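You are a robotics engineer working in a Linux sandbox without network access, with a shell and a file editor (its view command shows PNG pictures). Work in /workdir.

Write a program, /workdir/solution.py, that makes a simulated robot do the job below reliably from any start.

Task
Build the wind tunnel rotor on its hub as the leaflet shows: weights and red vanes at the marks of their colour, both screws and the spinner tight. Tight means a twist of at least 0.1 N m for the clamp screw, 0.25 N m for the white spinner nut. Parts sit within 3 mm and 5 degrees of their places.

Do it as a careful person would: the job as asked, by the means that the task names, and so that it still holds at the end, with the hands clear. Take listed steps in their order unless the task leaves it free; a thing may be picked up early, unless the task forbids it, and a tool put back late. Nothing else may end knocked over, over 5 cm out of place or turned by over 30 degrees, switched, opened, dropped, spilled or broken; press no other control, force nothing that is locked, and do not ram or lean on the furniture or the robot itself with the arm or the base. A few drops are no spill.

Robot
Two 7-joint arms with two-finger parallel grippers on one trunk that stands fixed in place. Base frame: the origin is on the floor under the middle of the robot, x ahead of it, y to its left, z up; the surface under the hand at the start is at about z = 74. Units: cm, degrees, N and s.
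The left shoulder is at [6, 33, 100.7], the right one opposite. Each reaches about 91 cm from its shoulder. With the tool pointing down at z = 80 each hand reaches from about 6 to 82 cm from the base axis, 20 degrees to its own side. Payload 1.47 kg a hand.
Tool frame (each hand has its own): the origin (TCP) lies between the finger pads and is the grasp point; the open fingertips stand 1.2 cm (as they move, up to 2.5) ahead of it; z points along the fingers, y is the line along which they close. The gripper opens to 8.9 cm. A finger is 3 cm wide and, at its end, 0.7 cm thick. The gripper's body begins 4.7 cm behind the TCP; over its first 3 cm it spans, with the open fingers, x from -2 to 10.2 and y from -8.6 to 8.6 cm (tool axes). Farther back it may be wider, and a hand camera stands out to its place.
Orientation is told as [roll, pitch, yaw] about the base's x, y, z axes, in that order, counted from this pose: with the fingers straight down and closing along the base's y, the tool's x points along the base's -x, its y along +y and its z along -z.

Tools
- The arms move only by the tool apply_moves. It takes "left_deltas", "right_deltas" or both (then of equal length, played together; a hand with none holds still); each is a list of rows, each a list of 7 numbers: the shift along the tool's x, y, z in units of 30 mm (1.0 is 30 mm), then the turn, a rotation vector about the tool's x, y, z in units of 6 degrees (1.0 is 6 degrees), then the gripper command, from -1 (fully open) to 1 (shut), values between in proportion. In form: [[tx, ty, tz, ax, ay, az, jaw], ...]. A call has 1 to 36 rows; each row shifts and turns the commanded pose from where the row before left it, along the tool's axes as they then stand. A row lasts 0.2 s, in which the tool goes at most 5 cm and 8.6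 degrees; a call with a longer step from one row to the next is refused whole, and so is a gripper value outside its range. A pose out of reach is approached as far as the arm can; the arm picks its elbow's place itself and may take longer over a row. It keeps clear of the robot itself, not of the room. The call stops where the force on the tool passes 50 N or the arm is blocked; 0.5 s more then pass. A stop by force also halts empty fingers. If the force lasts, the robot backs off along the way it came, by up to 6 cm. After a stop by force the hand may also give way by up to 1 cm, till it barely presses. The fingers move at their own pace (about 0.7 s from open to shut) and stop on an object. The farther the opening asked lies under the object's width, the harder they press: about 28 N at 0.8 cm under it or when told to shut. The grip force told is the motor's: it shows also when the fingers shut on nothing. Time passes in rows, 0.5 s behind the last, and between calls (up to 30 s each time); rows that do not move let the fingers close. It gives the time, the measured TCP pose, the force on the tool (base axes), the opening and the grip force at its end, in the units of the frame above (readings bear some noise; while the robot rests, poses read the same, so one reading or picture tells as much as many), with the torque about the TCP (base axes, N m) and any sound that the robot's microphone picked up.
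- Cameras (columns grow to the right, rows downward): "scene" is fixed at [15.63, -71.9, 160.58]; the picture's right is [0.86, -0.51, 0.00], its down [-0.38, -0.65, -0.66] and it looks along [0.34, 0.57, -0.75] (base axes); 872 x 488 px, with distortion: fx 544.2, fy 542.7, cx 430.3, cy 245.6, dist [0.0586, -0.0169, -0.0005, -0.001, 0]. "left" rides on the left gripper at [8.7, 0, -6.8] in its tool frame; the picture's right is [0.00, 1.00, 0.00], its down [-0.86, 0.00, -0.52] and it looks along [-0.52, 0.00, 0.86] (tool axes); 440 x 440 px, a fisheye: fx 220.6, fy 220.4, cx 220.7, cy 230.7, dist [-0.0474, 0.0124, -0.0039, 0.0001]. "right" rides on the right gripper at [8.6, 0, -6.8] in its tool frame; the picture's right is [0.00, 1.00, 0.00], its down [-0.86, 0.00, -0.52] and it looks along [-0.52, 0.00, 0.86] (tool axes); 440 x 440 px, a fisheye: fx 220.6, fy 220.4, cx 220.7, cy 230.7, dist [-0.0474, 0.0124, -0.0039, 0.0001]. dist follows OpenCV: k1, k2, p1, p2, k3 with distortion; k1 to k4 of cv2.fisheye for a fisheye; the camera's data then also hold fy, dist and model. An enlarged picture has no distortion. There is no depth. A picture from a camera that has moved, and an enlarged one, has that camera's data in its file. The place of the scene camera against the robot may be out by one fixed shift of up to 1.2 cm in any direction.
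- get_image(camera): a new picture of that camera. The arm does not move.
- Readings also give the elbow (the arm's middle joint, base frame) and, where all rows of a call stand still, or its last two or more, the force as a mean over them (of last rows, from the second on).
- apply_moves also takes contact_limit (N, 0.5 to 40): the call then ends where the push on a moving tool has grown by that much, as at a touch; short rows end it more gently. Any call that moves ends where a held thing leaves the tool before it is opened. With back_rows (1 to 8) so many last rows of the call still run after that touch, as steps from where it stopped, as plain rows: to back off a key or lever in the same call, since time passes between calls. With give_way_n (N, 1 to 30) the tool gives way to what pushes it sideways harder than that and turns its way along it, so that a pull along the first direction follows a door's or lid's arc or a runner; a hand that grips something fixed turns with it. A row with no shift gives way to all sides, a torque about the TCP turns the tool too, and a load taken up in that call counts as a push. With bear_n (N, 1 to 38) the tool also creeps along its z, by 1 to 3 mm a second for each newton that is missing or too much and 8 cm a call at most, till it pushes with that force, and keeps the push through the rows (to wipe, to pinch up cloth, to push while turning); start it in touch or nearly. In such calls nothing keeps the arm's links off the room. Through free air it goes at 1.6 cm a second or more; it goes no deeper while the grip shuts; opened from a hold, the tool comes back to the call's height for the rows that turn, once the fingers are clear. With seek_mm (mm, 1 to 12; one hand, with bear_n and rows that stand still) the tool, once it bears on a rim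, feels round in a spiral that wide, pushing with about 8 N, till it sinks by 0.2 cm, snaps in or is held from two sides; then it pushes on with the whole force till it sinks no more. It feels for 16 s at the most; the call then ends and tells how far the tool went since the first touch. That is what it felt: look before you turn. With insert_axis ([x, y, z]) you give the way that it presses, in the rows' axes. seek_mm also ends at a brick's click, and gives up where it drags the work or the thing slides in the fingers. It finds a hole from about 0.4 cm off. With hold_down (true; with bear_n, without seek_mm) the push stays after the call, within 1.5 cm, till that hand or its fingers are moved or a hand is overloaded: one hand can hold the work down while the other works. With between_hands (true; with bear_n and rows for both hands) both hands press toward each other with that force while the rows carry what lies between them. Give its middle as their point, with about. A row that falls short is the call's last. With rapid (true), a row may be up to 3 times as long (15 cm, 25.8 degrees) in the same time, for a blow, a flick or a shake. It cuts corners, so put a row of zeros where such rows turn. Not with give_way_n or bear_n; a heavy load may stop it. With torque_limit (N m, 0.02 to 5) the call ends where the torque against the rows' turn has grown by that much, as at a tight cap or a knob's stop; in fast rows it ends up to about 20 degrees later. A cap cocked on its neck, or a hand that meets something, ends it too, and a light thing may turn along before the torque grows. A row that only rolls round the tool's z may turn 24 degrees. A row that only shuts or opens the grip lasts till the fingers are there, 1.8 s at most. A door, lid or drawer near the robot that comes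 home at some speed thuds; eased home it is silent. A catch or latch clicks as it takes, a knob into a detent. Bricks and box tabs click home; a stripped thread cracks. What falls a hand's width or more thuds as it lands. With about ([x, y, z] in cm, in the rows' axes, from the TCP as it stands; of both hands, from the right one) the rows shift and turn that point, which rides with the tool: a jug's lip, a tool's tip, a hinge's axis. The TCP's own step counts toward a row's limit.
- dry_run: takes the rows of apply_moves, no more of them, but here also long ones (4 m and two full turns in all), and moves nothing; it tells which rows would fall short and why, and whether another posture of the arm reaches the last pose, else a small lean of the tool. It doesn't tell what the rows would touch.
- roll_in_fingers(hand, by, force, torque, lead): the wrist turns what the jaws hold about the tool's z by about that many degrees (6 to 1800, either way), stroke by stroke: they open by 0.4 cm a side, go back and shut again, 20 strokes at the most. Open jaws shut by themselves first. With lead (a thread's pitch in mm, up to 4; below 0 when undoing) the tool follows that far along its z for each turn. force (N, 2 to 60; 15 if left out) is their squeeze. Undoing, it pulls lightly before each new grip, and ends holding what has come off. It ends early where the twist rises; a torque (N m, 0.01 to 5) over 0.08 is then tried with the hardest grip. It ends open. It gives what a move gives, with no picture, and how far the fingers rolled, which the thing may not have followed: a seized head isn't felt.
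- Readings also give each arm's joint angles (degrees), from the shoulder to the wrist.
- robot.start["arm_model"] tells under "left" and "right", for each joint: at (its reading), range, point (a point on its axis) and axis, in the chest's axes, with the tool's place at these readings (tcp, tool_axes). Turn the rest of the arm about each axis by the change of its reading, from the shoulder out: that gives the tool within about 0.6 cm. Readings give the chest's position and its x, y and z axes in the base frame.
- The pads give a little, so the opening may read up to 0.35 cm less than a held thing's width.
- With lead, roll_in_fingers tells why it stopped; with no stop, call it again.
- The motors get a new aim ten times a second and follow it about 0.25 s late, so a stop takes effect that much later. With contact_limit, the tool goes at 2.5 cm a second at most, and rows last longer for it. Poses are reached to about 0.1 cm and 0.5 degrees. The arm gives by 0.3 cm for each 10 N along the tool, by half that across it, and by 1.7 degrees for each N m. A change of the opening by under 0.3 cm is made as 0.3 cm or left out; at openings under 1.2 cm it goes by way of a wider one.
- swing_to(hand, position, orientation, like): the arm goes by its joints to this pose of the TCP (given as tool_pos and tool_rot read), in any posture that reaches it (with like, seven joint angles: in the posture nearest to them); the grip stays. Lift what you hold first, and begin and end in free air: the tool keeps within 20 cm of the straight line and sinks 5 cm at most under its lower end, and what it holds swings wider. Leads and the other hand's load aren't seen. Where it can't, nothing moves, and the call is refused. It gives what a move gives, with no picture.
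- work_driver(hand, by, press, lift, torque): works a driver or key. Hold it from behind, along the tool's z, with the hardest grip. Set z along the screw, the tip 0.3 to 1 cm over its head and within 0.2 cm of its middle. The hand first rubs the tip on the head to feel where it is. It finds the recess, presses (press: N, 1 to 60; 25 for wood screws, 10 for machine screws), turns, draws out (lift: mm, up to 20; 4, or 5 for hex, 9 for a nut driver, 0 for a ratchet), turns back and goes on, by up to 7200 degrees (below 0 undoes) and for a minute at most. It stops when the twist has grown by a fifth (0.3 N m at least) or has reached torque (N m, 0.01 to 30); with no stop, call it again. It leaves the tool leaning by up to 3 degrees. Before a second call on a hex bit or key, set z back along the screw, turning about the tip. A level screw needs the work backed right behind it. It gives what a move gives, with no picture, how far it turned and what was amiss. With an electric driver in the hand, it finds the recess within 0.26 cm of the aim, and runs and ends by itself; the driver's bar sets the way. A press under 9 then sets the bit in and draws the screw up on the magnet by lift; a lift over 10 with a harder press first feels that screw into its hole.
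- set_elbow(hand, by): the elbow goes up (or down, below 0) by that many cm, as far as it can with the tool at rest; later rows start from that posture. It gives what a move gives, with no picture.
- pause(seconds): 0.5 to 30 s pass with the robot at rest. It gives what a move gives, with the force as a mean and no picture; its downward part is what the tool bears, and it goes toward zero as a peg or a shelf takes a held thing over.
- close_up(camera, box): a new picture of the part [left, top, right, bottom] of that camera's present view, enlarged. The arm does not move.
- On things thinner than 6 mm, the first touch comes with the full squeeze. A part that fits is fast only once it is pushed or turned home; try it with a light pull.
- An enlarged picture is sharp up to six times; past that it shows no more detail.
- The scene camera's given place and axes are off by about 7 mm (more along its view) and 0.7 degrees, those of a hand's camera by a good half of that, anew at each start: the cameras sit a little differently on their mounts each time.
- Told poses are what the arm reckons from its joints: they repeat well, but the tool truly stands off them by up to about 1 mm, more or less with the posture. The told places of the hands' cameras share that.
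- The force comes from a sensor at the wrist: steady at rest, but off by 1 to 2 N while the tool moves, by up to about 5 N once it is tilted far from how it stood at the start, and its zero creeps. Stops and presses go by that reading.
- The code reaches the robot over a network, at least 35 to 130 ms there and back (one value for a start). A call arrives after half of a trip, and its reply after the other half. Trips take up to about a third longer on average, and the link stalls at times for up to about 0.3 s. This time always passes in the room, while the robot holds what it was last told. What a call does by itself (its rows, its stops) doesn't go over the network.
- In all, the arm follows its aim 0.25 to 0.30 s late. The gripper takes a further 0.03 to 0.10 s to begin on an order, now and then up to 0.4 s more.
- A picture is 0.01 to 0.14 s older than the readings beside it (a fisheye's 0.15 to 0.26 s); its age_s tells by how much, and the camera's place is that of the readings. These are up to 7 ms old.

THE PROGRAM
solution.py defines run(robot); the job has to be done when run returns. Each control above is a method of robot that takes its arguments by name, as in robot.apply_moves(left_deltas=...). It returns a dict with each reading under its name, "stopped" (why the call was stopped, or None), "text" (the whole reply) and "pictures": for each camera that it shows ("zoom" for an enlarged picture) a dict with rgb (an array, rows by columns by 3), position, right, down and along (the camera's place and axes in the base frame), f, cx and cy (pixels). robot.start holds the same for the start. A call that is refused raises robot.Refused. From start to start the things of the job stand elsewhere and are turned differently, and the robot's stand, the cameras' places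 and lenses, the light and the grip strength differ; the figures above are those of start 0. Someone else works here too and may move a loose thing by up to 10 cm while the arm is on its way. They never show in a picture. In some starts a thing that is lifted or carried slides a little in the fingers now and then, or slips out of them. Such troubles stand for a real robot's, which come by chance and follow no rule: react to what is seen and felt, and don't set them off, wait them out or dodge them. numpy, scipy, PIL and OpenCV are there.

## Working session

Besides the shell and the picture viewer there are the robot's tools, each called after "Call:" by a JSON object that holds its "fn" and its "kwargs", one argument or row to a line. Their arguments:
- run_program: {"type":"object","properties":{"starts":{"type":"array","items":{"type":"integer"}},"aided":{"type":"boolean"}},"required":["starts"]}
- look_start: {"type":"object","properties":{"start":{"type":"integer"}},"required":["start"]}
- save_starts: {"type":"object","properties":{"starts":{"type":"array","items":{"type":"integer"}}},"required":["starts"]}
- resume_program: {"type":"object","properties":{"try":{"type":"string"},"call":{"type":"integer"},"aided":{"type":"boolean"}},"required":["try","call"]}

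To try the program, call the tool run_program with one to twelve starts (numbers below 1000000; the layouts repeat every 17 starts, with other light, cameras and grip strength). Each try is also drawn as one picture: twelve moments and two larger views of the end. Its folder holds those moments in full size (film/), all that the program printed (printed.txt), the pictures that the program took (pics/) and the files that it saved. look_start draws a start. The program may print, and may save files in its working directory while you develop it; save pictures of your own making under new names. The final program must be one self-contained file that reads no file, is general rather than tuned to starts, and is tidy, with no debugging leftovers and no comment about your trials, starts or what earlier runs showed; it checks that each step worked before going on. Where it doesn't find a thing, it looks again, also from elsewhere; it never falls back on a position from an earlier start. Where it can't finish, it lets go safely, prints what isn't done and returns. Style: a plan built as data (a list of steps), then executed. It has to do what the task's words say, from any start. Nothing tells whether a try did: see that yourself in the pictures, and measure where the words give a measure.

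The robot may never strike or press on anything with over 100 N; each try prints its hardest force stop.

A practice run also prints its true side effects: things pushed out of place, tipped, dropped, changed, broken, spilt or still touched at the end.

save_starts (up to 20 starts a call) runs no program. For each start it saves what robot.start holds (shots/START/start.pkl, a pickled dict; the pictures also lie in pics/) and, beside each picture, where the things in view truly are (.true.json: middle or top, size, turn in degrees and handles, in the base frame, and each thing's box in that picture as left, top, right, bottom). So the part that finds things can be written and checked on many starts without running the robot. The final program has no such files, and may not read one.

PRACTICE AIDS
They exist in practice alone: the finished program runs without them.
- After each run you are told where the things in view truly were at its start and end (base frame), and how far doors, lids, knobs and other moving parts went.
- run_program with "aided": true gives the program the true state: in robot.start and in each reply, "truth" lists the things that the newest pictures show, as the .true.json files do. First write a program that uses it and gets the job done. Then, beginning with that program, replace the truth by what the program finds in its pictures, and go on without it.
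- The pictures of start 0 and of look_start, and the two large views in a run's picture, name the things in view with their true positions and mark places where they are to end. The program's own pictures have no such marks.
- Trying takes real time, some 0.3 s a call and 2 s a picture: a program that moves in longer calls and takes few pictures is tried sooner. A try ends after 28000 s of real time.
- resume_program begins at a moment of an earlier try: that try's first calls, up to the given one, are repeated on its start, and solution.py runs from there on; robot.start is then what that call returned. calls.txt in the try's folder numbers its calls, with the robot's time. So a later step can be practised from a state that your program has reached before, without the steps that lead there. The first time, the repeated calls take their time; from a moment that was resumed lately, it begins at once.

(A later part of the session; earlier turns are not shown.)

```bash
cd /workdir && cat src/60_handling*
```

```text
# ---------------------------------------------------------------- handling

# depth: from how far above its seat a part may meet something. entered: within what height of
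# its seat it is surely in its last guide.
Fitting = namedtuple("Fitting", "depth entered")
FITTINGS = {BLUE_WEIGHT: Fitting(1.6, 1.25), BRASS_WEIGHT: Fitting(1.6, 1.25), DOWEL: Fitting(1.6, 1.5),
            RED_VANE: Fitting(1.8, 1.4), BLACK_VANE: Fitting(1.8, 1.4), CLAMP: Fitting(6.5, 1.0),
            CLAMP_SCREW: Fitting(0.5, 0.25), YELLOW: Fitting(4.4, 2.4), GREEN: Fitting(2.6, 0.7),
            NUT: Fitting(0.4, 0.2), DRIVER: Fitting(6.5, 5.0)}
PECKS = [ray(first + 60 * k, radius) for first, radius in ((0, 0.16), (30, 0.3)) for k in range(6)]


class Handler(Planner):
    """Takes things up, carries them and puts them in or down."""

    def sight(self, arm, thing, within=0.7):
        """Where the arm's camera shows a thing to lie, or None if it is not at its place."""
        view = arm.close_up(thing.corners, 1.5)
        where, share = fit([view], thing.kind.features, thing.where, (0.5, 0.5, 0, 0, 0, 4), 0.25, 0.7,
                           self.obstacles(thing))
        far, angle = gap(where, thing.where)
        trace("sight", thing.kind.name, (where - thing.where)[:2, 3], angle, share)
        note([view], thing.kind, where)
        return where if share > 0.35 and far < within and angle < 8 else None

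    def reach_for(self, arm, thing, grip):
        """From where it hovers, brings the open fingers round a thing; for a very low one, onto the bench."""
        goal = thing.where @ grip.tool
        if self.forearm_spare(arm, line(arm.aim, goal)) < -0.4:
            raise Trouble(f"the {arm.name} forearm has no room on the way to the {thing.kind.name}")
        beyond = 0.4 if put(goal, (0, 0, tip_of(grip.width)))[2] < BENCH + 0.12 else 0.0
        short = arm.feel(goal @ shift(z=beyond), step=0.5, via=goal @ shift(z=1.5 - HOVER)) - beyond
        trace("reach", short, (inv(goal) @ arm.pose)[:3, 3])
        if short > 0.35:
            thing.sure = False
            raise Trouble(f"the fingers met something on their way to the {thing.kind.name}")

    def close_on(self, arm, thing, grip):
        before = arm.pose
        arm.open(0)
        trace("width", arm.width, grip.width)
        under, over = (0.6 * grip.width, grip.play - 0.3) if grip.loose else (0.45, 0.35)
        if not max(0.15, grip.width - under) < arm.width < grip.width + over:
            thing.sure = False
            raise Trouble(f"the fingers closed to {arm.width:.1f} cm, which is not the {thing.kind.name}'s width")
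        off = (inv(thing.where @ grip.tool) @ before)[:3, 3]
        arm.load, arm.grip = thing, replace(grip, tool=grip.tool @ shift(off[0], 0, off[2]))

    def take(self, thing, stance):
        """Grips a thing and lifts it clear."""
        _, arm, grip, thing.where = stance
        arm.opening = grip.width + grip.play
        for _ in range(2):
            self.travel(arm, thing.where @ grip.tool @ shift(z=-HOVER))
            where = self.sight(arm, thing)
            if where is None:
                thing.sure = False
                raise Lost(f"the {thing.kind.name} is not where it was")
            thing.where = where
            self.reach_for(arm, thing, grip)
            where = self.sight(arm, thing)
            if where is not None and gap(where, thing.where)[0] < 0.35:
                break
        self.close_on(arm, thing, grip)
        self.lift(arm)

    def lift(self, arm):
        """Draws the load straight up till it is free of whatever it stands in, as far as there is headroom."""
        thing, things = arm.load, self.obstacles()
        heights = np.arange(1.0, 10.0)
        free = [clearance(things, thing.kind.skin, [moved(thing.where, d * EZ)]) >= 0.5 for d in heights]
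        rise = next((d for d, here, above in zip(heights, free, free[1:]) if here and above), 8) + 0.5
        roofs = [Thing(Kind("roof", [piece]), np.eye(4)) for other in things for piece in other.pieces
                 if piece[:, 2].min() > thing.corners[:, 2].max()]
        for over, points in ((things, hand(round(arm.width, 1)).skin), (roofs, arm.skin)):
            least = clearance(over, points, [arm.aim], 0.2, floor=0) - 0.1
            rise = next((d - 0.4 for d in np.arange(0.5, rise, 0.5)
                         if clearance(over, points, [moved(arm.aim, d * EZ)], floor=0) < least), rise)
        if arm.feel(moved(arm.aim, rise * EZ), 25, 0.5) > 0.7:
            self.let_go(arm)
            raise Trouble(f"the {thing.kind.name} does not come free")

    def let_go(self, arm):
        """Opens the fingers a little and draws the hand back."""
        if arm.load and arm.load is not self.other(arm).load:
            arm.load.sure = False
        arm.load = None
        if arm.width > arm.opening + 0.12:
            arm.open(arm.width + RELEASE)
        arm.follow(line(arm.aim, arm.aim @ shift(z=-HOVER), 1.5))
        arm.aim = arm.pose

    def hand_over(self, giving, taking):
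        giver, taker = giving.arm, taking.arm
        thing, features = giver.load, giver.load.kind.features
        self.travel(giver, giving.where @ giver.grip.tool)
        taker.opening = taking.grip.width + taking.grip.play
        where = taking.where
        for _ in range(3):
            hover = where @ taking.grip.tool @ shift(z=-HOVER)
            self.travel(taker, hover)
            views = [arm.close_up(put(where, thing.kind.corners), 1.2) for arm in (taker, giver)]
            fingers = [Thing(Kind("fingers", finger_pieces(giver.width)), giver.pose)]
            where, share = in_fingers(views[1], views[0], thing.kind, where, fingers, askew=2)
            where, _ = fit(views[:1], features, where, (0.1, 0.1, 0, 0, 0, 0), 0.15, 0, fingers, taker.pose[:3, :3])
            trace("handover", (inv(taking.where) @ where)[:3, 3], rotv(inv(taking.where) @ where), share)
            note(views, thing.kind, where)
            if share < 0.3:
                raise Trouble(f"the {thing.kind.name} is not to be made out in the {giver.name} hand")
            if gap(hover, where @ taking.grip.tool @ shift(z=-HOVER))[0] < 1.5:
                break
        giver.grip, thing.where = replace(giver.grip, tool=inv(where) @ giver.pose), where
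        self.reach_for(taker, thing, taking.grip)
        self.close_on(taker, thing, taking.grip)
        self.let_go(giver)

    def carry(self, thing, route):
        """Takes a thing up unless it is held, and hands it on as the route says. Returns the last stance."""
        self.failures.update((start.arm, start.grip) for start, _ in route)
        trace("route", thing.kind.name, thing.middle, [(s.arm.name, s.grip.width, round(s.cost + e.cost, 1)) for s, e in route])
        if route[0][0].arm.load is not thing:
            self.take(thing, route[0][0])
        for (_, giving), (taking, _) in zip(route, route[1:]):
            self.hand_over(giving, taking)
        return route[-1][1]

    def view_of_load(self, arm):
        """The other hand's view of the load. The arm turns the load toward that hand till it can take one."""
        helper, thing, radius = self.other(arm), arm.load, arm.load.kind.radius

        def flank(tool):
            """The side of the fingers that faces the helper, away from the hand's own camera."""
            return math.copysign(1, tool[1, 1] * helper.side) * tool[:3, 1] - 0.6 * tool[:3, 0]
        for share in (0.2, 0.6, 1.0, None):
            target = np.r_[thing.middle[:2], min(thing.middle[2], put(arm.aim, (0, 0, tip_of(arm.width)))[2] - 1.4)]
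            for view in self.look(helper, target, slant(heading(flank(arm.aim)), 25), max(22, 14 + 1.5 * radius),
                                  radius + 2, self.obstacles() + arm.bulk[:1]):
                self.park(helper)
                return view
            if share is None:
                raise Trouble(f"the {helper.name} camera gets no view of the {thing.kind.name}")
            nearer = pose(target + share * np.r_[MIDDLE - target[:2], 0])
            turned = max((nearer @ turn(z=angle) @ pose(-target) @ arm.aim for angle in range(-90, 91, 15)),
                         key=lambda tool: (arm.posture(tool) is not None, flank(tool)[1] * helper.side))
            raised = [moved(turned, rise * EZ) for rise in range(0, 26, 2)]
            self.travel(arm, max(raised, key=lambda where: clearance(self.obstacles(), arm.skin, [where], 3)))

    def check_load(self, arm, thorough=False):
        """Sees how the load sits in the fingers. If it has shifted, the other hand's camera looks too."""
        thing, features, things = arm.load, arm.load.kind.features, self.obstacles()
        view = arm.close_up(thing.corners, 1.2)
        guess, spin = view.tool @ inv(arm.grip.tool), 2 if thing.kind is CLAMP else 0
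        where, share = fit([view], features, guess, (0.08, 0.05, 0.1, 0, 0, spin), 0.2, 0.5, things, view.tool[:3, :3])
        trace("load", (inv(view.tool) @ where - inv(arm.grip.tool))[:3, 3], gap(where, guess)[1], share)
        if thorough or share < 0.45 or gap(where, guess)[0] > 0.18:
            other, view = self.view_of_load(arm), arm.close_up(thing.corners, 1.5)
            guess, things = view.tool @ inv(arm.grip.tool), things + arm.bulk[:1]
            where, share = in_fingers(view, other, thing.kind, guess, things)
            where, _ = fit([view], features, where, (0.1, 0.05, 0, 0, 0, 0), 0.15, 0, things, view.tool[:3, :3])
            trace("load2", (inv(view.tool) @ where - inv(arm.grip.tool))[:3, 3], gap(where, guess)[1], share, 1)
            note([other], thing.kind, where)
            if share < 0.3:
                raise Trouble(f"the {thing.kind.name} is not to be made out in the {arm.name} hand")
        note([view], thing.kind, where)
        arm.grip = replace(arm.grip, tool=inv(where) @ view.tool)

    def hover(self, arm, where, thorough=False):
        """Brings the load to a pose, allowing for how it sits in the fingers."""
        self.travel(arm, where @ arm.grip.tool)
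        self.check_load(arm, thorough)
        if gap(arm.aim, where @ arm.grip.tool)[0] > 0.6:
            self.travel(arm, where @ arm.grip.tool)

    def lower(self, arm, goal):
        """Lowers the load from where it hovers. Tells whether it went in."""
        entered = FITTINGS[arm.load.kind].entered
        left = arm.sink(goal[2, 3], gently=arm.load.kind is CLAMP_SCREW)
        trace("insert", arm.load.kind.name, left, arm.read("force"), (arm.pose - goal)[:2, 3])
        if 0.25 < left < entered:
            left = arm.push(goal[2, 3] + 0.1, 20) - goal[2, 3]
            trace("pushed", left)
        return left < max(0.25, entered - 0.5)

    def grope(self, arm, goal):
        """Brings the load to one place after the other where its hole may be."""
        yield
        if arm.load.kind in (DOWEL, CLAMP_SCREW):
            above = (FITTINGS[arm.load.kind].depth + 0.4) * EZ
            for offset in PECKS:
                arm.move(moved(goal, above + offset), 0.5, 0.08)
                yield
        else:
            for _ in range(2):
                arm.seek(0.35)
                yield

    def insert(self, arm, seat):
        """Puts the load into its seat, and keeps hold of it."""
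        kind, depth = arm.load.kind, FITTINGS[arm.load.kind].depth
        for attempt in range(3):
            self.hover(arm, moved(seat, (depth + 2) * EZ), attempt > 0)
            goal = seat @ arm.grip.tool
            arm.move(moved(goal, (depth + 0.4) * EZ), within=0.06)
            if any(self.lower(arm, goal) for _ in self.grope(arm, goal)):
                return
            self.lift(arm)
        raise Trouble(f"the {kind.name} does not go into its place")

    def set_down(self, arm, where):
        goal = where @ arm.grip.tool
        self.travel(arm, moved(goal, 4 * EZ))
        if arm.feel(moved(goal, -1.5 * EZ)) > 3.2:
            self.survey.rule_out(arm.load.middle, arm.load.kind.radius + 3)
            raise Trouble(f"the place for the {arm.load.kind.name} is not free")
        self.let_go(arm)

    def put_aside(self, thing, seat=None):
        """Moves a thing to a handy place on the bench. Tells whether there was a way to do so."""
        thing = thing if thing.sure else self.make_sure(thing)
        route = thing and self.detour(thing, seat)
        if route:
            end = self.carry(thing, route)
            self.set_down(end.arm, end.where)
        return bool(route)

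    def put_away(self, arm):
        """Frees a hand: the driver goes back into its stand, anything else onto the bench."""
        thing = arm.load
        self.lift(arm)
        for stand in self.loose(STAND_KIND) if thing.kind is DRIVER else ():
            seat, start = stand.where @ IN_STAND, Stance(0, arm, arm.grip, thing.where)
            end = self.stance(arm, thing, seat, arm.grip)
            route = [(start, end)] if end else self.relay(thing, [start], seat, sum(GRIPS[DRIVER], []))
            if route:
                arm = self.carry(thing, route).arm
                self.insert(arm, seat)
                self.let_go(arm)
                thing.where, thing.sure = seat, True
                return
        end = next(self.lay_downs(thing, arm, arm.grip, thing.middle[:2]), None)
        places = self.free_places(thing, (45, 15 * arm.side), thing.kind.radius + 3, 1)
        if not end and not places:
            raise Trouble(f"there is no free place for the {thing.kind.name}")
        self.set_down(arm, end.where if end else thing.kind.settled(moved(thing.where, places[0] - thing.middle)))

    def free_hands(self):
        """Gets both hands empty and clear of everything."""
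        self.reckon_falls()
        for arm in sorted(self.arms, key=lambda a: bool(a.load)):
            if arm.load:
                self.put_away(arm)
            elif clearance(self.obstacles() + self.other(arm).bulk, arm.skin, [arm.aim], 1.5) < 1.5:
                self.let_go(arm)

    def give_up_load(self, arm):
        """The last resort: sets the load down by feel, right where it is."""
        if arm.load:
            arm.sink(BENCH)
            self.let_go(arm)
```

```bash
cd /workdir && cat src/55_routes*; tail -5 o1.txt; ps aux | grep python | head
```

```text
# ------------------------------------------------------------------ routes

HOVER = 7.5         # from how far back a hand looks at what it is about to take
RELEASE = 0.6       # how far the fingers open to let go
MIDDLE = (44, 0)    # a spot that both arms reach with ease

# A stance is an arm with its grip on a thing that is at the pose where. A route is a list of
# legs, each a pair of stances of one arm; between two legs the thing is handed over.
Stance = namedtuple("Stance", "cost arm grip where")


class Planner(Workplace):
    """Works out by which arms and grips a thing gets to its place."""

    def __init__(self, robot):
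        super().__init__(robot)
        self.failures = Counter()       # how often each (arm, grip) has failed in the present step

    def stance(self, arm, thing, where, grip, limit=np.inf):
        """The best of the like ways to hold a thing at this pose, if one costs less than the limit."""
        things, best, taking = self.obstacles(thing), None, where is thing.where
        points = hand(round(grip.width + (grip.play if taking else min(grip.play, RELEASE)), 1)).skin
        at_work = thing.kind is DRIVER and gap(where, self.hub)[0] < 8
        likes, headroom = (ROUND, 3.5) if at_work else (thing.kind.alike, HOVER)
        bearing = arm.bearing(put(where, thing.kind.middle))

        def awkwardness(same):
            tool = same @ grip.tool
            return (grip.cost + 1.5 * self.failures[arm, grip] + tilt_of(tool, -EZ) / 40
                    + abs(wrap(heading(tool[:3, 1]) - bearing - 90)) / 250)
        for same in sorted((where @ like for like in likes), key=awkwardness):
            tool, cost = same @ grip.tool, awkwardness(same)
            if cost >= limit or tilt_of(tool, -EZ) > 95 or not arm.chain.may_reach(tool):
                continue
            way_in = [tool @ shift(z=-d) for d in (0.15, 1.5, 3, 5, HOVER)]
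            if clearance(things, points, way_in, 0.2, 0.15, BENCH - 0.05) < 0.15:
                continue
            eye, tips = put(tool, arm.camera[:3, 3] - HOVER * EZ), put(tool, [(0, 0, 1.5)])
            cost += 1.5 * any(t.hides(tips, eye)[0] for t in things)
            cost += 3 * (0.8 - clearance(things, points, [tool @ shift(z=-d) for d in (0, 3)], 0.8, floor=0))
            poses = [tool] + [moved(tool, headroom * up) for up in (-tool[:3, 2], EZ)]
            room = self.elbow_room(arm, poses, 5) if cost < limit else -1
            if room > 0.5:
                q = arm.posture(tool)
                cost += (max(abs(q[6]) - 130, 0) / 30 + max(abs(q[3] - 90) - 60, 0) / 20
                         + (5 - room) * (0.3 if abs(q[5]) > 20 else 1.0))
                if cost < limit:
                    best, limit = Stance(cost, arm, grip, same), cost
        return best

    def stances(self, thing, where, grips):
        """All the ways to hold a thing at this pose, the best first."""
        found = (self.stance(arm, thing, where, grip) for arm in self.arms for grip in grips)
        return sorted(filter(None, found), key=lambda s: s.cost)

    def is_handy(self, thing, *more):
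        """Whether there is an easy way to take this thing up, even with more things about."""
        self.things += more
        fitted = [t for t in self.obstacles(thing) if t.fitted or t in more]
        handy = clearance(fitted, thing.kind.skin, [moved(thing.where, d * EZ) for d in range(3, 12)]) > 0.5 and any(
            self.stance(arm, thing, thing.where, grip, 3.5)
            for grip in sum(GRIPS[thing.kind], []) if grip.cost <= 1 for arm in self.arms)
        self.things = [t for t in self.things if t not in more]
        return handy

    def neighbours(self, thing, within):
        """The loose parts within this distance of a thing, the nearest first."""
        near = {t: clearance([t], thing.kind.skin, [thing.where], within, floor=0)
                for t in self.obstacles(thing) if SPARE_GRIPS.get(t.kind) and not t.fitted}
        return [t for t in sorted(near, key=near.get) if near[t] < within]

    def route(self, thing, seat):
        """The best way to get a thing from where it lies to its seat, or None."""
        fitting, others = GRIPS[thing.kind]
        best, limit = None, np.inf
        for grip, arm in itertools.product(sorted(fitting, key=lambda g: g.cost), self.arms):
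            start = self.stance(arm, thing, thing.where, grip, limit - grip.cost)
            end = start and self.stance(arm, thing, seat, grip, limit - start.cost)
            if end:
                best, limit = [(start, end)], start.cost + end.cost
        return best or self.relay(thing, self.stances(thing, thing.where, others), seat, fitting)

    def relay(self, thing, starts, seat, grips):
        """A route from one of these stances on which the thing changes hands once or twice, or None."""
        pairs = itertools.product(starts, self.stances(thing, seat, grips) if starts else [])
        for start, end in sorted(pairs, key=lambda p: p[0].cost + p[1].cost + 5 * (p[0].arm is p[1].arm)):
            helper = self.other(start.arm)
            if end.arm is helper:
                meeting = self.meeting(thing, start.arm, start.grip, end.grip)
                if meeting:
                    return [(start, meeting[0]), (meeting[1], end)]
                continue
            for grip in sorted(GRIPS[thing.kind][1], key=lambda g: g.cost + 1.5 * self.failures[helper, g]):
                back = pairings(thing.kind, start.grip, grip) and self.meeting(thing, helper, grip, end.grip)
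                forth = back and self.meeting(thing, start.arm, start.grip, grip)
                if forth:
                    return [(start, forth[0]), (forth[1], back[0]), (back[1], end)]
        return None

    def meeting(self, thing, giver, held, wanted):
        """The stances of both arms in which one can take a thing from the other, or None."""
        taker, things = self.other(giver), self.obstacles(thing)

        def is_clear(stance):
            tools = [stance.where @ stance.grip.tool @ shift(z=-d) for d in (0, HOVER)]
            points = hand(round(stance.grip.width + stance.grip.play, 1)).skin
            return clearance(things, points, tools, 2.5, 2.5) >= 2.5 and self.elbow_room(stance.arm, tools, 3) >= 3
        for like in pairings(thing.kind, held, wanted):
            a, b = held.tool[:3, 2], (like @ wanted.tool)[:3, 2]
            up, left = -unit(a + b), unit(b - a) * giver.side
            level = pose(r=np.array([np.cross(left, up), left, up])) @ pose(-put(held.tool, (0, 0, 2)))
            for height, place, lean, yaw in itertools.product(
                    (9, 14, 22), self.free_places(thing, MIDDLE, 4.0, 3), (0, 20), (0, -25, 25)):
                where = pose(place + height * EZ) @ turn(z=yaw) @ turn(y=-lean) @ level
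                both = Stance(0, giver, held, where), Stance(0, taker, wanted, where @ like)
                if clearance(things, thing.kind.skin, [where], 2.5) >= 2.5 and all(map(is_clear, both)):
                    return both
        return None

    def free_places(self, thing, near, room, most, apart=8.0):
        """Places on the bare bench with so much room round them, those near this point first."""
        survey = self.survey
        bare = cv2.morphologyEx(survey.bare, cv2.MORPH_CLOSE, np.ones((45, 45))) & survey.bench
        for other in self.obstacles(thing):
            cv2.fillConvexPoly(bare, cv2.convexHull(survey.cells(other.corners)), 0)
        rows, columns = np.nonzero(cv2.distanceTransform(bare, cv2.DIST_L2, 5)[::4, ::4] * survey.CELL > room)
        spots, places = np.c_[survey.low + 4 * survey.CELL * np.c_[columns, rows], np.full(len(rows), BENCH)], []
        while len(spots) and len(places) < most:
            places.append(spots[np.linalg.norm(spots[:, :2] - near, axis=1).argmin()])
            spots = spots[np.linalg.norm(spots - places[-1], axis=1) > apart]
        return places

    def resting_poses(self, thing, near):
        """For one free place after the other, clear of where the blades will be: how a thing could rest there."""
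        kind, hub = thing.kind, self.hub[:3, 3]
        rest = max(kind.rests, key=lambda r: r[2, :3] @ thing.where[2, :3])
        if kind.round and tilt_of(thing.where) > 45:
            rest = kind.rests[-1]
        turned = [turn(z=yaw) @ rest for yaw in range(0, 360, 360 if tilt_of(rest) < 1 else 45)]
        return [[moved(r, (place - put(r, kind.middle)) * (1, 1, 0)) for r in turned]
                for place in self.free_places(thing, near, kind.radius + 2.5, 30, 6.0)
                if norm((place - hub)[:2]) > SWEEP + kind.radius + 2]

    def lay_downs(self, thing, arm, grip, near):
        """The stances in which an arm with this grip can set a thing down."""
        for poses in self.resting_poses(thing, near):
            found = (self.stance(arm, thing, where, grip) for where in poses)
            yield from sorted(filter(None, found), key=lambda s: s.cost)[:2]

    def routes_aside(self, thing):
        """Routes to free places on the bench: by one hand, or else by both."""
        for start in self.stances(thing, thing.where, sum(GRIPS[thing.kind], SPARE_GRIPS[thing.kind]))[:4]:
            for end in itertools.islice(self.lay_downs(thing, start.arm, start.grip, MIDDLE), 24):
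                yield [(start, end)]
        yield from filter(None, (self.route(thing, poses[0]) for poses in self.resting_poses(thing, MIDDLE)[:4]))

    def detour(self, thing, seat=None):
        """A route to a handy place on the bench, one with a route to the seat if that is given, or None."""
        for route in self.routes_aside(thing):
            was, thing.where = thing.where, route[-1][1].where
            onward = self.is_handy(thing, Thing(ROTOR, self.hub)) and (seat is None or self.route(thing, seat))
            thing.where = was
            if onward:
                return route
        return None


@functools.lru_cache(maxsize=None)
def pairings(kind, held, wanted):
    """The like turns of a thing at which a second hand has room beside the one that holds it."""
    taking = hand(round(wanted.width + wanted.play, 1)).skin
    giving = [Thing(hand(round(held.width + extra, 1)), held.tool) for extra in (0, RELEASE)]
    likes = [like for like in (ROUND[::6] if kind.round else kind.alike) if clearance(
        giving, taking, [like @ wanted.tool @ shift(z=-d) for d in (0, 3, HOVER)], floor=-np.inf) > 0.1]
    return sorted(likes, key=lambda like: round(abs((like @ wanted.tool)[:3, 1] @ held.tool[:3, 1]), 1))
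4:14 ok 58s calls 407 rows 4754 swings 14 aside 3 forearm 5.0 high [ 6. 11.]
5:14 ok 62s calls 392 rows 4469 swings 16 aside 2 forearm 5.0 high [ 6. 12.]
6:14 ok 54s calls 375 rows 4301 swings 15 aside 0 forearm 3.6 high [ 6. 12.] 
    clamp disc 1: HIT short [ 60.631 -10.943  93.627] x1 
    ten screw 1: HIT short [ 59.938 -12.334  99.763] x1
agent    30526  0.0  0.0   3528  2408 ?        S    09:17   0:00 xargs -P2 -n1 python3 mock.py
agent    31200  0.0  0.0   4320  2676 ?        S    10:01   0:00 grep python
```

```bash
cd /workdir && cat src/30_arm*; cat src/70_job*
```

```text
# ------------------------------------------------------------------ an arm

def line(start, goal, step=3.0):
    """The poses of a straight path, one for each row."""
    far, angle = gap(start, goal)
    n = max(1, math.ceil(max(far / step, angle / min(8.0, 3 * step + 1))))
    return [between(start, goal, k / n) for k in range(1, n + 1)]


def through(corners, step):
    """The poses of a path that goes straight from corner to corner."""
    return [where for a, b in zip(corners, corners[1:]) if gap(a, b)[0] > 1e-6 for where in line(a, b, step)]


class Arm:
    """One arm with its gripper and camera."""

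    def __init__(self, robot, name):
        start = robot.start
        self.robot, self.name, self.reading = robot, name, start
        self.side = 1.0 if name == "left" else -1.0
        chest = pose(start["chest position"], np.array(start["chest axes"], float).T)
        self.chain = Chain(start["arm_model"][name], chest)
        self.home = upright((33, 45 * self.side, 114), 180 + 20 * self.side)
        self.aim, self.opening = self.pose, FULL_OPENING
        self.lens = start["pictures"][name]
        self.mount, self.fix = inv(self.pose) @ View(self.lens).told, np.eye(4)
        self.balance = np.ones(3, np.float32)
        self.hub = None                     # the hub's pose as this arm reckons it
        self.load, self.grip = None, None   # what it holds, and how

    def read(self, what):
        return np.array(self.reading[f"{self.name}_{what}"], float)

    @property
    def pose(self):
        r = Rotation.from_euler("xyz", self.read("tool_rot"), degrees=True).as_matrix()
        return pose(self.read("tool_pos"), r @ DOWN)

    @property
    def width(self):
        return float(self.read("gripper_width"))

    @property
    def joints(self):
        return self.read("joint angles")

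    @property
    def camera(self):
        """The camera's pose in the tool's frame."""
        return self.mount @ self.fix

    @property
    def skin(self):
        """Points on the hand and on its load, in the tool's frame."""
        points = hand(round(max(self.width, self.opening), 1)).skin
        return np.vstack([points, carried(inv(self.grip.tool), self.load.kind.skin)]) if self.load else points

    @property
    def bulk(self):
        """The hand, its load and the forearm, as things that the other arm has to avoid."""
        return [Thing(hand(round(self.width, 1)), self.pose), Thing(FOREARM, self.chain.forearm(self.joints)),
                *([self.load] if self.load else [])]

    def bearing(self, point):
        return heading(np.asarray(point) - self.chain.shoulder)

    def posture(self, goal):
        """Joint angles for this pose if it is within easy reach, else None."""
        q = self.chain.solve(goal)
        return q if q is not None and abs(q[6]) < 160 else None

    def has_strayed(self):
        """Whether the joints have drifted far from the posture that the plans count on."""
        q = self.chain.solve(self.aim)
        return q is not None and np.abs(q - self.joints).max() > 60

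    # Moving.

    def follow(self, path, **options):
        """Plays a list of poses. Returns why it was stopped, or None."""
        jaw = float(np.clip(1 - 2 * self.opening / FULL_OPENING, -1, 1))
        for i in range(0, len(path), 36):
            part = path[i:i + 36]
            steps = [inv(a) @ b for a, b in zip([self.aim] + part, part)]
            rows = [[*map(float, step[:3, 3] / 3), *map(float, rotv(step) / 6), jaw] for step in steps]
            self.reading = self.robot.apply_moves(**{self.name + "_deltas": rows}, **options)
            stopped = self.reading["stopped"]
            self.aim = self.pose if stopped else part[-1]
            self.keep_track()
            if stopped:
                return stopped
        return None

    def keep_track(self):
        """Notes where the load is now, or that it is gone."""
        if self.load:
            self.load.where = self.pose @ inv(self.grip.tool)
            if self.width < 0.4 * self.grip.width:
                thing, self.load = self.load, None
                thing.sure = False
                raise Trouble(f"the {thing.kind.name} slipped out of the {self.name} hand")

    def call(self, control, **arguments):
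        """Runs one of the robot's own routines with this hand. Returns its report."""
        self.reading = getattr(self.robot, control)(hand=self.name, **arguments)
        self.aim = self.pose
        self.keep_track()
        return self.reading["text"]

    def go(self, path, within=0.3):
        """Moves through free air, and corrects the end till it is within so many cm."""
        goal, idle = path[-1], self.read("force")
        for _ in range(4):
            if self.follow(path + [goal]) or norm(self.read("force") - idle) > 10:
                self.relax()
                raise Trouble(f"the {self.name} arm met something on its way")
            far, angle = gap(self.pose, goal)
            self.aim = between(self.aim, self.pose, 1.0 if far > 0.2 or angle > 1 else 0.6)
            if far < within and angle < 0.4 + 4 * within:
                return
            path = line(self.aim, goal)
        if far > within + 0.3 or angle > 3:
            raise Trouble(f"the {self.name} arm fell {far:.1f} cm and {angle:.0f} degrees short")

    def move(self, goal, step=3.0, within=0.3):
        self.go(line(self.aim, goal, step), within)

    def feel(self, goal, force=4.0, step=0.4, via=None):
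        """Moves toward the goal till it touches something. Returns how far short it ended."""
        via = between(self.aim, goal, 0.1) if via is None else via
        way = unit(goal[:3, 3] - via[:3, 3])
        self.follow(line(self.aim, via, step) + line(via, goal, step) + [goal], contact_limit=force)
        return float((goal[:3, 3] - self.pose[:3, 3]) @ way)

    def sink(self, height, gently=False):
        """Goes straight down till it touches something. Returns how far above this height that was."""
        beyond, force, step = (0.12, 2.5, 0.1) if gently else (0.7, 4.0, 0.3)
        self.feel(moved(self.aim, (height - beyond - self.aim[2, 3]) * EZ), force, step)
        return self.pose[2, 3] - height

    def relax(self):
        """Ends a push: a move that is stopped at once takes the arm's aim back to where it stands."""
        self.follow([moved(self.aim, 0.4 * unit(self.read("force")))], contact_limit=1)
        self.aim = self.pose

    def push(self, height, force):
        """Presses down till the tool is at this height or bears this force. Returns the height reached.

        The arm gives sideways under the load; that is made up for, so that the push stays straight.
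        What sticks under the full force is rocked a little, as it may be cocked in its hole.
        """
        start, idle, sways = self.pose, self.read("force"), [0, 45]
        for _ in range(30):
            load = self.read("force") - idle
            stuck = load[2] > force - 2
            if self.pose[2, 3] < height or stuck and not sways:
                break
            step = (start - self.pose)[:3, 3] + 0.03 * load
            step[2] = -min(0.35, (force - load[2]) / 25)
            path = line(self.aim, moved(self.aim, step), 0.12)
            if stuck:
                first, end = sways.pop(), path[-1]
                path += through([end, *(moved(end, ray(first + a, 0.15)) for a in (0, 180, 90, 270)), end], 0.1)
            if self.follow(path):
                break
        reached = self.pose[2, 3]
        self.follow(line(self.aim, between(self.aim, self.pose, 0.85), 0.5))
        self.relax()
        return reached

    def seek(self, radius):
        """Feels round for a hole under the load."""
        down = self.aim[:3, :3].T @ -EZ
        if not self.follow([self.aim] * 3, bear_n=8, seek_mm=10 * radius, insert_axis=down.tolist()):
            self.relax()

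    def open(self, opening):
        self.opening = min(opening, FULL_OPENING)
        self.follow([self.aim] * 3)

    def glide(self, start, goal, step=3.0):
        """A straight path on which the wrist turns the way that its joints allow."""
        q0, q1 = self.joints, self.chain.solve(goal, margin=0)
        if q1 is None:
            return line(start, goal, step)
        e0, e1 = (rotv(inv(self.chain.forward(q)[0]) @ p) for q, p in ((q0, start), (q1, goal)))
        fine = [start]
        for s in np.linspace(0, 1, 13)[1:]:
            r = self.chain.forward(q0 + (q1 - q0) * s)[0][:3, :3] @ rotm(e0 + (e1 - e0) * s)
            fine += line(fine[-1], pose(start[:3, 3] * (1 - s) + goal[:3, 3] * s, r), 0.4)
        rows = [start]
        for here, after in zip(fine[1:], fine[2:]):
            far, angle = gap(rows[-1], after)
            if far > step or angle > 8.3:
                rows.append(here)
        return rows[1:] + [goal]

    def swing(self, goal):
        """Goes by the joints, into the posture that the plans count on."""
        q = self.posture(goal)
        if np.abs(q - self.joints).max() > 15:
            angles = Rotation.from_matrix(goal[:3, :3] @ DOWN).as_euler("xyz", degrees=True)
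            with contextlib.suppress(self.robot.Refused):
                self.call("swing_to", position=goal[:3, 3].tolist(), orientation=angles.tolist(), like=q.tolist())

    # Looking.

    def close_up(self, points, border=0.0):
        """An enlarged picture that holds these points and a border (cm) round them."""
        c = put(inv(self.pose @ self.camera), np.atleast_2d(points))
        depth = np.maximum(c[:, 2:], 1.0)
        low, high = ((c[:, :2] - border) / depth).min(0), ((c[:, :2] + border) / depth).max(0)
        part = self.box_for(np.clip((low + high) / 2, -1.1, 1.1), np.clip((high - low).max() / 2, 0.165, 1.2))
        view = View(self.robot.close_up(camera=self.name, box=part)["pictures"]["zoom"], self.fix)
        view.balance, view.tool = self.balance, view.told @ inv(self.mount)
        view.fingers = placed(view.tool, finger_pieces(self.width) + [PALM])
        return view

    def box_for(self, middle, half):
        """The part of the fisheye picture whose enlargement is this square of the image plane."""
        lens, s, one = self.lens, np.linspace(-1, 1, 9), np.ones(9)

        def side(x, y):
            xy = middle + half * np.c_[x, y]
            r = np.maximum(np.linalg.norm(xy, axis=1, keepdims=True), 1e-9)
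            bent = sum(k * np.arctan(r) ** (2 * i + 1) for i, k in enumerate([1, *lens["dist"]]))
            return xy * bent / r * (lens["f"], lens["fy"]) + (lens["cx"], lens["cy"])
        low = np.array([side(-one, s)[:, 0].max(), side(s, -one)[:, 1].max()])
        high = np.array([side(one, s)[:, 0].min(), side(s, one)[:, 1].min()])
        centre, last = (low + high) / 2, np.array(lens["rgb"].shape[1::-1]) - 1
        corners = np.clip([np.minimum(low, centre - 12), np.maximum(high, centre + 12)], 0, last)
        return [int(round(v)) for v in corners.ravel()]

    def viewpoints(self, target, toward, distance):
        """Tool poses that put the camera at this distance from the target, the likeliest first.

        toward is the wanted direction from the target to the camera.
        """
        bearing, choices = self.bearing(target), []
        leans = [(0, 0), *itertools.product((15, 30, 45), range(0, 360, 45))]
        for (lean, aside), spin in itertools.product(leans, range(-135, 136, 15)):
            r = rotm(ray(bearing + aside - 90, lean)) @ rotm((0, 0, bearing + 180 + spin)) @ DOWN
            for sight in (12, 22, 32):
                look = rotm((0, -sight, 0)) @ EZ
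                miss = math.degrees(math.acos(np.clip(-(r @ look) @ unit(toward), -1, 1)))
                cost = miss + 0.4 * lean - 4 * (r[:, 0] @ self.aim[:3, 0])
                choices.append((cost, pose(target - r @ (self.camera[:3, 3] + look * distance), r)))
        return [where for _, where in sorted(choices, key=lambda c: c[0])]


# ----------------------------------------------------------------- the job

SCREW_SET, BIT_HOME = 1.22, 1.83        # above the hub: a loose screw's foot, the bit's tip in a tight one
SPINNER_SET, SPINNER_HOME = 7.5, 6.6    # the spinner's foot on the end of its thread, and when it is tight
SCREW_TWIST, SPINNER_TWIST = 0.3, 0.4   # N m
# How the fingertips are put on top of a part to feel its height and to press it home.
TOUCHES = {kind: from_above(top, opening, 0, (0,) if kind.round else SQUARE, (0, -20, 20)) for kind, top, opening in (
    (BLUE_WEIGHT, 2.8, 0), (BRASS_WEIGHT, 2.8, 0), (DOWEL, 4.4, 0), (RED_VANE, 1.38, 0), (BLACK_VANE, 1.38, 0),
    (CLAMP, 2.1, 2.4), (YELLOW, 1.8, 3.0), (GREEN, 1.3, 3.0), (NUT, 5.6, 0))}


def is_home(height):
    """Whether a part is in its seat, by how far above its due height its top is felt."""
    return -0.5 < height < 0.2


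def is_in(thing, seat):
    """Whether a part is so far in its seat that it needs pressing at the most."""
    off, play = (thing.where - seat)[:3, 3], {DOWEL: 1.3, CLAMP_SCREW: 0.7}.get(thing.kind, 0.25)
    return norm(off[:2]) < 0.25 and abs(off[2]) < play and tilt_of(thing.where) < 5


class Job(Handler):
    """The steps of the build."""

    def part_at(self, kind, seat):
        return next((t for t in self.things if t.fitted and t.kind is kind and gap(t.where, seat)[0] < 1.5), None)

    def as_reckoned(self, arm, where):
        """A pose at the hub, as this arm has to be told it."""
        return arm.hub @ inv(self.hub) @ where

    def next_part(self, kind, seat):
        """The loose thing of this kind that is nearest to the seat. Looks for one if none is known."""
        for searching in (False, True):
            if searching:
                self.take_stock()
            for thing in sorted(self.loose(kind), key=lambda t: (t.shut_in, norm(t.middle - seat[:3, 3]))):
                thing = thing if thing.sure else self.make_sure(thing, seat)
                if thing:
                    return thing
        thing = self.pick_out(kind, self.survey)
        if not thing:
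            raise Lost(f"no {kind.name} is to be seen")
        self.things.append(thing)
        return thing

    def clear_the_way(self, vane, seat):
        """Moves aside the parts that this vane's blade would shut in."""
        blade = Thing(vane.kind, seat)
        for thing in self.neighbours(blade, 15):
            if thing is not vane and not self.is_handy(thing, blade) \
                    and (thing in self.neighbours(blade, 8) or self.is_handy(thing)):
                self.put_aside(thing)

    def bring(self, kind, seat):
        """Gets a thing of this kind into a hand that can fit it. Returns the stance to fit it in."""
        for _ in range(4):
            thing = self.next_part(kind, seat)
            if kind in VANES:
                self.clear_the_way(thing, seat)
            route = self.route(thing, seat)
            if route:
                return self.carry(thing, route)
            if kind is DRIVER or not (self.put_aside(thing, seat)
                                      or any(map(self.put_aside, self.neighbours(thing, 8)))):
                thing.shut_in, thing.sure = True, False
        raise Trouble(f"there is no way to bring the {kind.name} to its place")

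    def height_of(self, arm, thing, seat, press):
        """Feels how far a part stands above its seat, after pressing it down if that is asked."""
        stance = next(filter(None, (self.stance(a, thing, seat, grip) for grip in sorted(
            TOUCHES[thing.kind], key=lambda g: g.cost) for a in (arm, self.other(arm)))), None)
        if not stance:
            raise Trouble(f"the top of the {thing.kind.name} is out of reach")
        arm, goal = stance.arm, self.as_reckoned(stance.arm, stance.where) @ stance.grip.tool
        arm.opening = stance.grip.width
        self.travel(arm, moved(goal, 2.5 * EZ), 0.15)
        height = arm.sink(goal[2, 3])
        trace("height", thing.kind.name, height)
        for _ in range(2 if press else 0):
            if height > (0.04 if thing.kind is DOWEL else 0.12):
                arm.push(goal[2, 3] - 0.12, 42)
                height = arm.sink(goal[2, 3])
                trace("pressed", height)
        self.let_go(arm)
        return height

    def fit_part(self, kind, seat):
        thing, arm = self.next_part(kind, seat), self.arms[1]
        if not is_in(thing, seat):
            _, arm, _, where = self.bring(kind, seat)
            thing = arm.load
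            self.insert(arm, self.as_reckoned(arm, where))
            self.let_go(arm)
        thing.where = seat.copy()
        if kind is CLAMP_SCREW:
            if not thing.sure and self.sight(arm, thing, within=0.3) is None:
                raise Lost("the screw is not to be made out in its hole")
        else:
            height = self.height_of(arm, thing, seat, True)
            if not is_home(height):
                thing.where, thing.sure = moved(seat, height * EZ), height > 0
                raise Trouble(f"the top of the {kind.name} is {height:.1f} cm off its height")
        thing.fitted = True

    def aim_driver(self, arm, screw, head):
        """Sets the bit over a screw's head. A touch on the disc beside it tells how far the bit stands out."""
        across = (head @ arm.grip.tool)[:3, 1] * (1, 1, 0)
        outward = math.copysign(1, across @ (head - arm.hub)[:3, 3]) * unit(across)
        beside = moved(head, 1.6 * outward + (POST_HEIGHT + DISC_THICKNESS + arm.hub[2, 3] - head[2, 3]) * EZ)
        self.hover(arm, moved(beside, 3.5 * EZ))
        arm.move(moved(beside, 2 * EZ) @ arm.grip.tool)
        longer = arm.feel(moved(beside, -1.5 * EZ) @ arm.grip.tool, 3, 0.3) - 1.5
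        trace("bit", longer)
        if longer < -1.3:
            raise Trouble("the bit does not reach the disc")
        arm.grip = replace(arm.grip, tool=shift(z=longer) @ arm.grip.tool)
        arm.move(moved(head, 1.6 * outward + 0.7 * EZ) @ arm.grip.tool, 1.0)
        view = arm.close_up([head[:3, 3], arm.load.where[:3, 3]], 2.0)
        tip, _ = fit([view], [([BIT_TIP], "any")], view.tool @ inv(arm.grip.tool), (0.2, 0.2, 0, 0, 0, 0), 0.25, 0.4)
        where, share = fit([view], [(SCREW[1:], "any")], moved(head, -(SHANK + HEAD) * EZ), (0.1, 0.1, 0, 0, 0, 0), 0.2)
        trace("aim", (tip - view.tool @ inv(arm.grip.tool))[:2, 3], (where - head)[:2, 3], share)
        note([view], DRIVER, tip)
        note([view], CLAMP_SCREW, where)
        if share < 0.25:
            screw.fitted = screw.sure = False
            raise Lost("the screw is not in its hole")
        arm.grip = replace(arm.grip, tool=inv(tip) @ view.tool)
        arm.move(pose(put(where, (0, 0, SHANK + HEAD + 0.7)), head[:3, :3]) @ arm.grip.tool, 1.0, 0.06)

    def tighten_screw(self, kind, seat):
        screw, head = self.part_at(kind, seat), seat @ shift(z=SHANK + HEAD)
        stance = next((self.stance(arm, arm.load, head, arm.grip) for arm in self.arms if arm.load), None)
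        if not stance:
            self.free_hands()
            stance = self.bring(DRIVER, head)
        arm = stance.arm
        self.aim_driver(arm, screw, self.as_reckoned(arm, stance.where))
        for _ in range(3):
            report = arm.call("work_driver", by=3600, press=10, lift=4, torque=SCREW_TWIST)
            height = arm.load.where[2, 3] - arm.hub[2, 3] - BIT_HOME
            trace("driven", height)
            screw.tight = "twist" in report and abs(height) < 0.3
            if screw.tight or arm.reading["stopped"]:
                break
        self.lift(arm)
        if not screw.tight:
            screw.fitted, screw.sure = height > -0.4, False
            raise Trouble(f"the screw is not tight; the bit ended {height:.1f} cm above its depth")

    def start_spinner(self, kind, seat):
        """Gives the spinner its first half turn under a light push, and tries it with a light pull."""
        _, arm, grip, where = self.bring(kind, seat)
        where = min((where @ like for like in ROUND), key=lambda start: sum(
            arm.posture(start @ grip.tool @ turn(z=angle)) is None for angle in range(0, 181, 30)))
        self.insert(arm, self.as_reckoned(arm, where))
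        arm.follow([arm.aim] * 3 + line(arm.aim, arm.aim @ turn(z=170)), bear_n=4)
        arm.aim = arm.pose
        if arm.feel(moved(arm.aim, 0.8 * EZ), 6, 0.2) < 0.5:
            raise Trouble("the spinner has not caught its thread")
        spinner = arm.load
        self.let_go(arm)
        spinner.where, spinner.fitted = seat.copy(), True

    def roll(self, arm, spinner):
        """Turns the spinner down its thread. Tells whether it has come tight."""
        report = arm.call("roll_in_fingers", by=1800, lead=1.5, torque=SPINNER_TWIST)
        arm.opening = arm.width
        if arm.width < 5:
            spinner.fitted = spinner.sure = False
            raise Lost("the spinner is not on its thread")
        return "torque asked for" in report

    def tighten_spinner(self, kind, seat):
        spinner = self.part_at(kind, seat)
        stances = self.stances(spinner, spinner.where, GRIPS[kind][0])
        if not stances:
            raise Trouble("the spinner is out of reach")
        _, arm, grip, where = stances[0]
        goal = self.as_reckoned(arm, moved(where, -0.2 * EZ)) @ grip.tool
        arm.opening = grip.width + grip.play
        self.travel(arm, goal @ shift(z=-HOVER), 0.1)
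        tight = arm.feel(goal, step=0.5) < 0.35 and any(self.roll(arm, spinner) for _ in range(6))
        self.let_go(arm)
        height = self.height_of(arm, spinner, moved(seat, (SPINNER_HOME - SPINNER_SET) * EZ), False)
        spinner.tight = tight and is_home(height)
        if not spinner.tight:
            raise Trouble(f"the spinner is not tight; its top is {height:.1f} cm off its height")

    def is_fitted(self, kind, seat):
        return bool(self.part_at(kind, seat))

    def is_tight(self, kind, seat):
        return self.is_fitted(kind, seat) and self.part_at(kind, seat).tight

    def put_back(self, kind, seat):
        self.free_hands()

    def is_back(self, kind, seat):
        return not any(arm.load for arm in self.arms)


Step = namedtuple("Step", "name action check kind seat")


def make_plan(hub, blue_holes):
    """The steps in the leaflet's order, with their seats in the base frame."""
    def fitting(kind, seats):
        return [Step(f"fit {kind.name} {i + 1}", Job.fit_part, Job.is_fitted, kind, hub @ seat)
                for i, seat in enumerate(seats)]
    holes = [pose(ring - 1.6 * EZ) for ring in HUB_RINGS]
    screws = [pose(post + SCREW_SET * EZ) for post in POSTS]
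    return [
        *fitting(BLUE_WEIGHT, [holes[k] for k in range(4) if k in blue_holes]),
        *fitting(BRASS_WEIGHT, [holes[k] for k in range(4) if k not in blue_holes]),
        *fitting(DOWEL, [pose(hole - 1.6 * EZ) for hole in PIN_HOLES]),
        *fitting(RED_VANE, SOCKETS[::4]),
        *fitting(BLACK_VANE, SOCKETS[1:4] + SOCKETS[5:]),
        *fitting(CLAMP, [turn(z=67.5) @ shift(z=POST_HEIGHT)]),
        *fitting(CLAMP_SCREW, screws),
        *(Step(f"tighten screw {i + 1}", Job.tighten_screw, Job.is_tight, CLAMP_SCREW, hub @ seat)
          for i, seat in enumerate(screws)),
        Step("put the driver back", Job.put_back, Job.is_back, DRIVER, None),
        *fitting(YELLOW, [shift(z=3.5)]),
        *fitting(GREEN, [shift(z=5.3)]),
        Step("start the spinner on its thread", Job.start_spinner, Job.is_fitted, NUT, hub @ shift(z=SPINNER_SET)),
        Step("tighten the spinner", Job.tighten_spinner, Job.is_tight, NUT, hub @ shift(z=SPINNER_SET)),
    ]


def attempt(robot, name, action, *arguments):
    """Runs an action and tells whether it went through."""
    try:
        action(*arguments)
    except (Trouble, robot.Refused) as trouble:
        print(f"{name}: {trouble}")
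        trace("TROUBLE", name, trouble)
        return False
    return True


def execute(robot, job, plan):
    """Works at the first step that is not done till all are done, or till one has failed too often."""
    tries = Counter()
    while True:
        step = next((s for s in plan if not s.check(job, s.kind, s.seat)), None)
        if not step or tries[step.name] >= 10:
            return
        tries[step.name] += 1
        if tries[step.name] % 4 == 0:
            attempt(robot, "look over the bench again", job.take_stock)
        trace("STEP", step.name)
        if attempt(robot, step.name, step.action, job, step.kind, step.seat):
            job.failures.clear()
        elif not any(attempt(robot, "free the hands", job.free_hands) for _ in range(4)):
            return


def run(robot):
    job = Job(robot)
    job.unfold()
    if not any(attempt(robot, "look over the bench", job.take_stock) for _ in range(3)):
        print("Not done: the whole build, as the hub was not found.")
        return
    plan = make_plan(job.hub, job.blue_holes)
    execute(robot, job, plan)
    for arm in job.arms:
        attempt(robot, "let go", job.give_up_load, arm)
        attempt(robot, "clear the hands", job.park, arm)
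    left = [step.name for step in plan if not step.check(job, step.kind, step.seat)]
    print("Not done: " + ", ".join(left) if left else "The rotor is built.")
```

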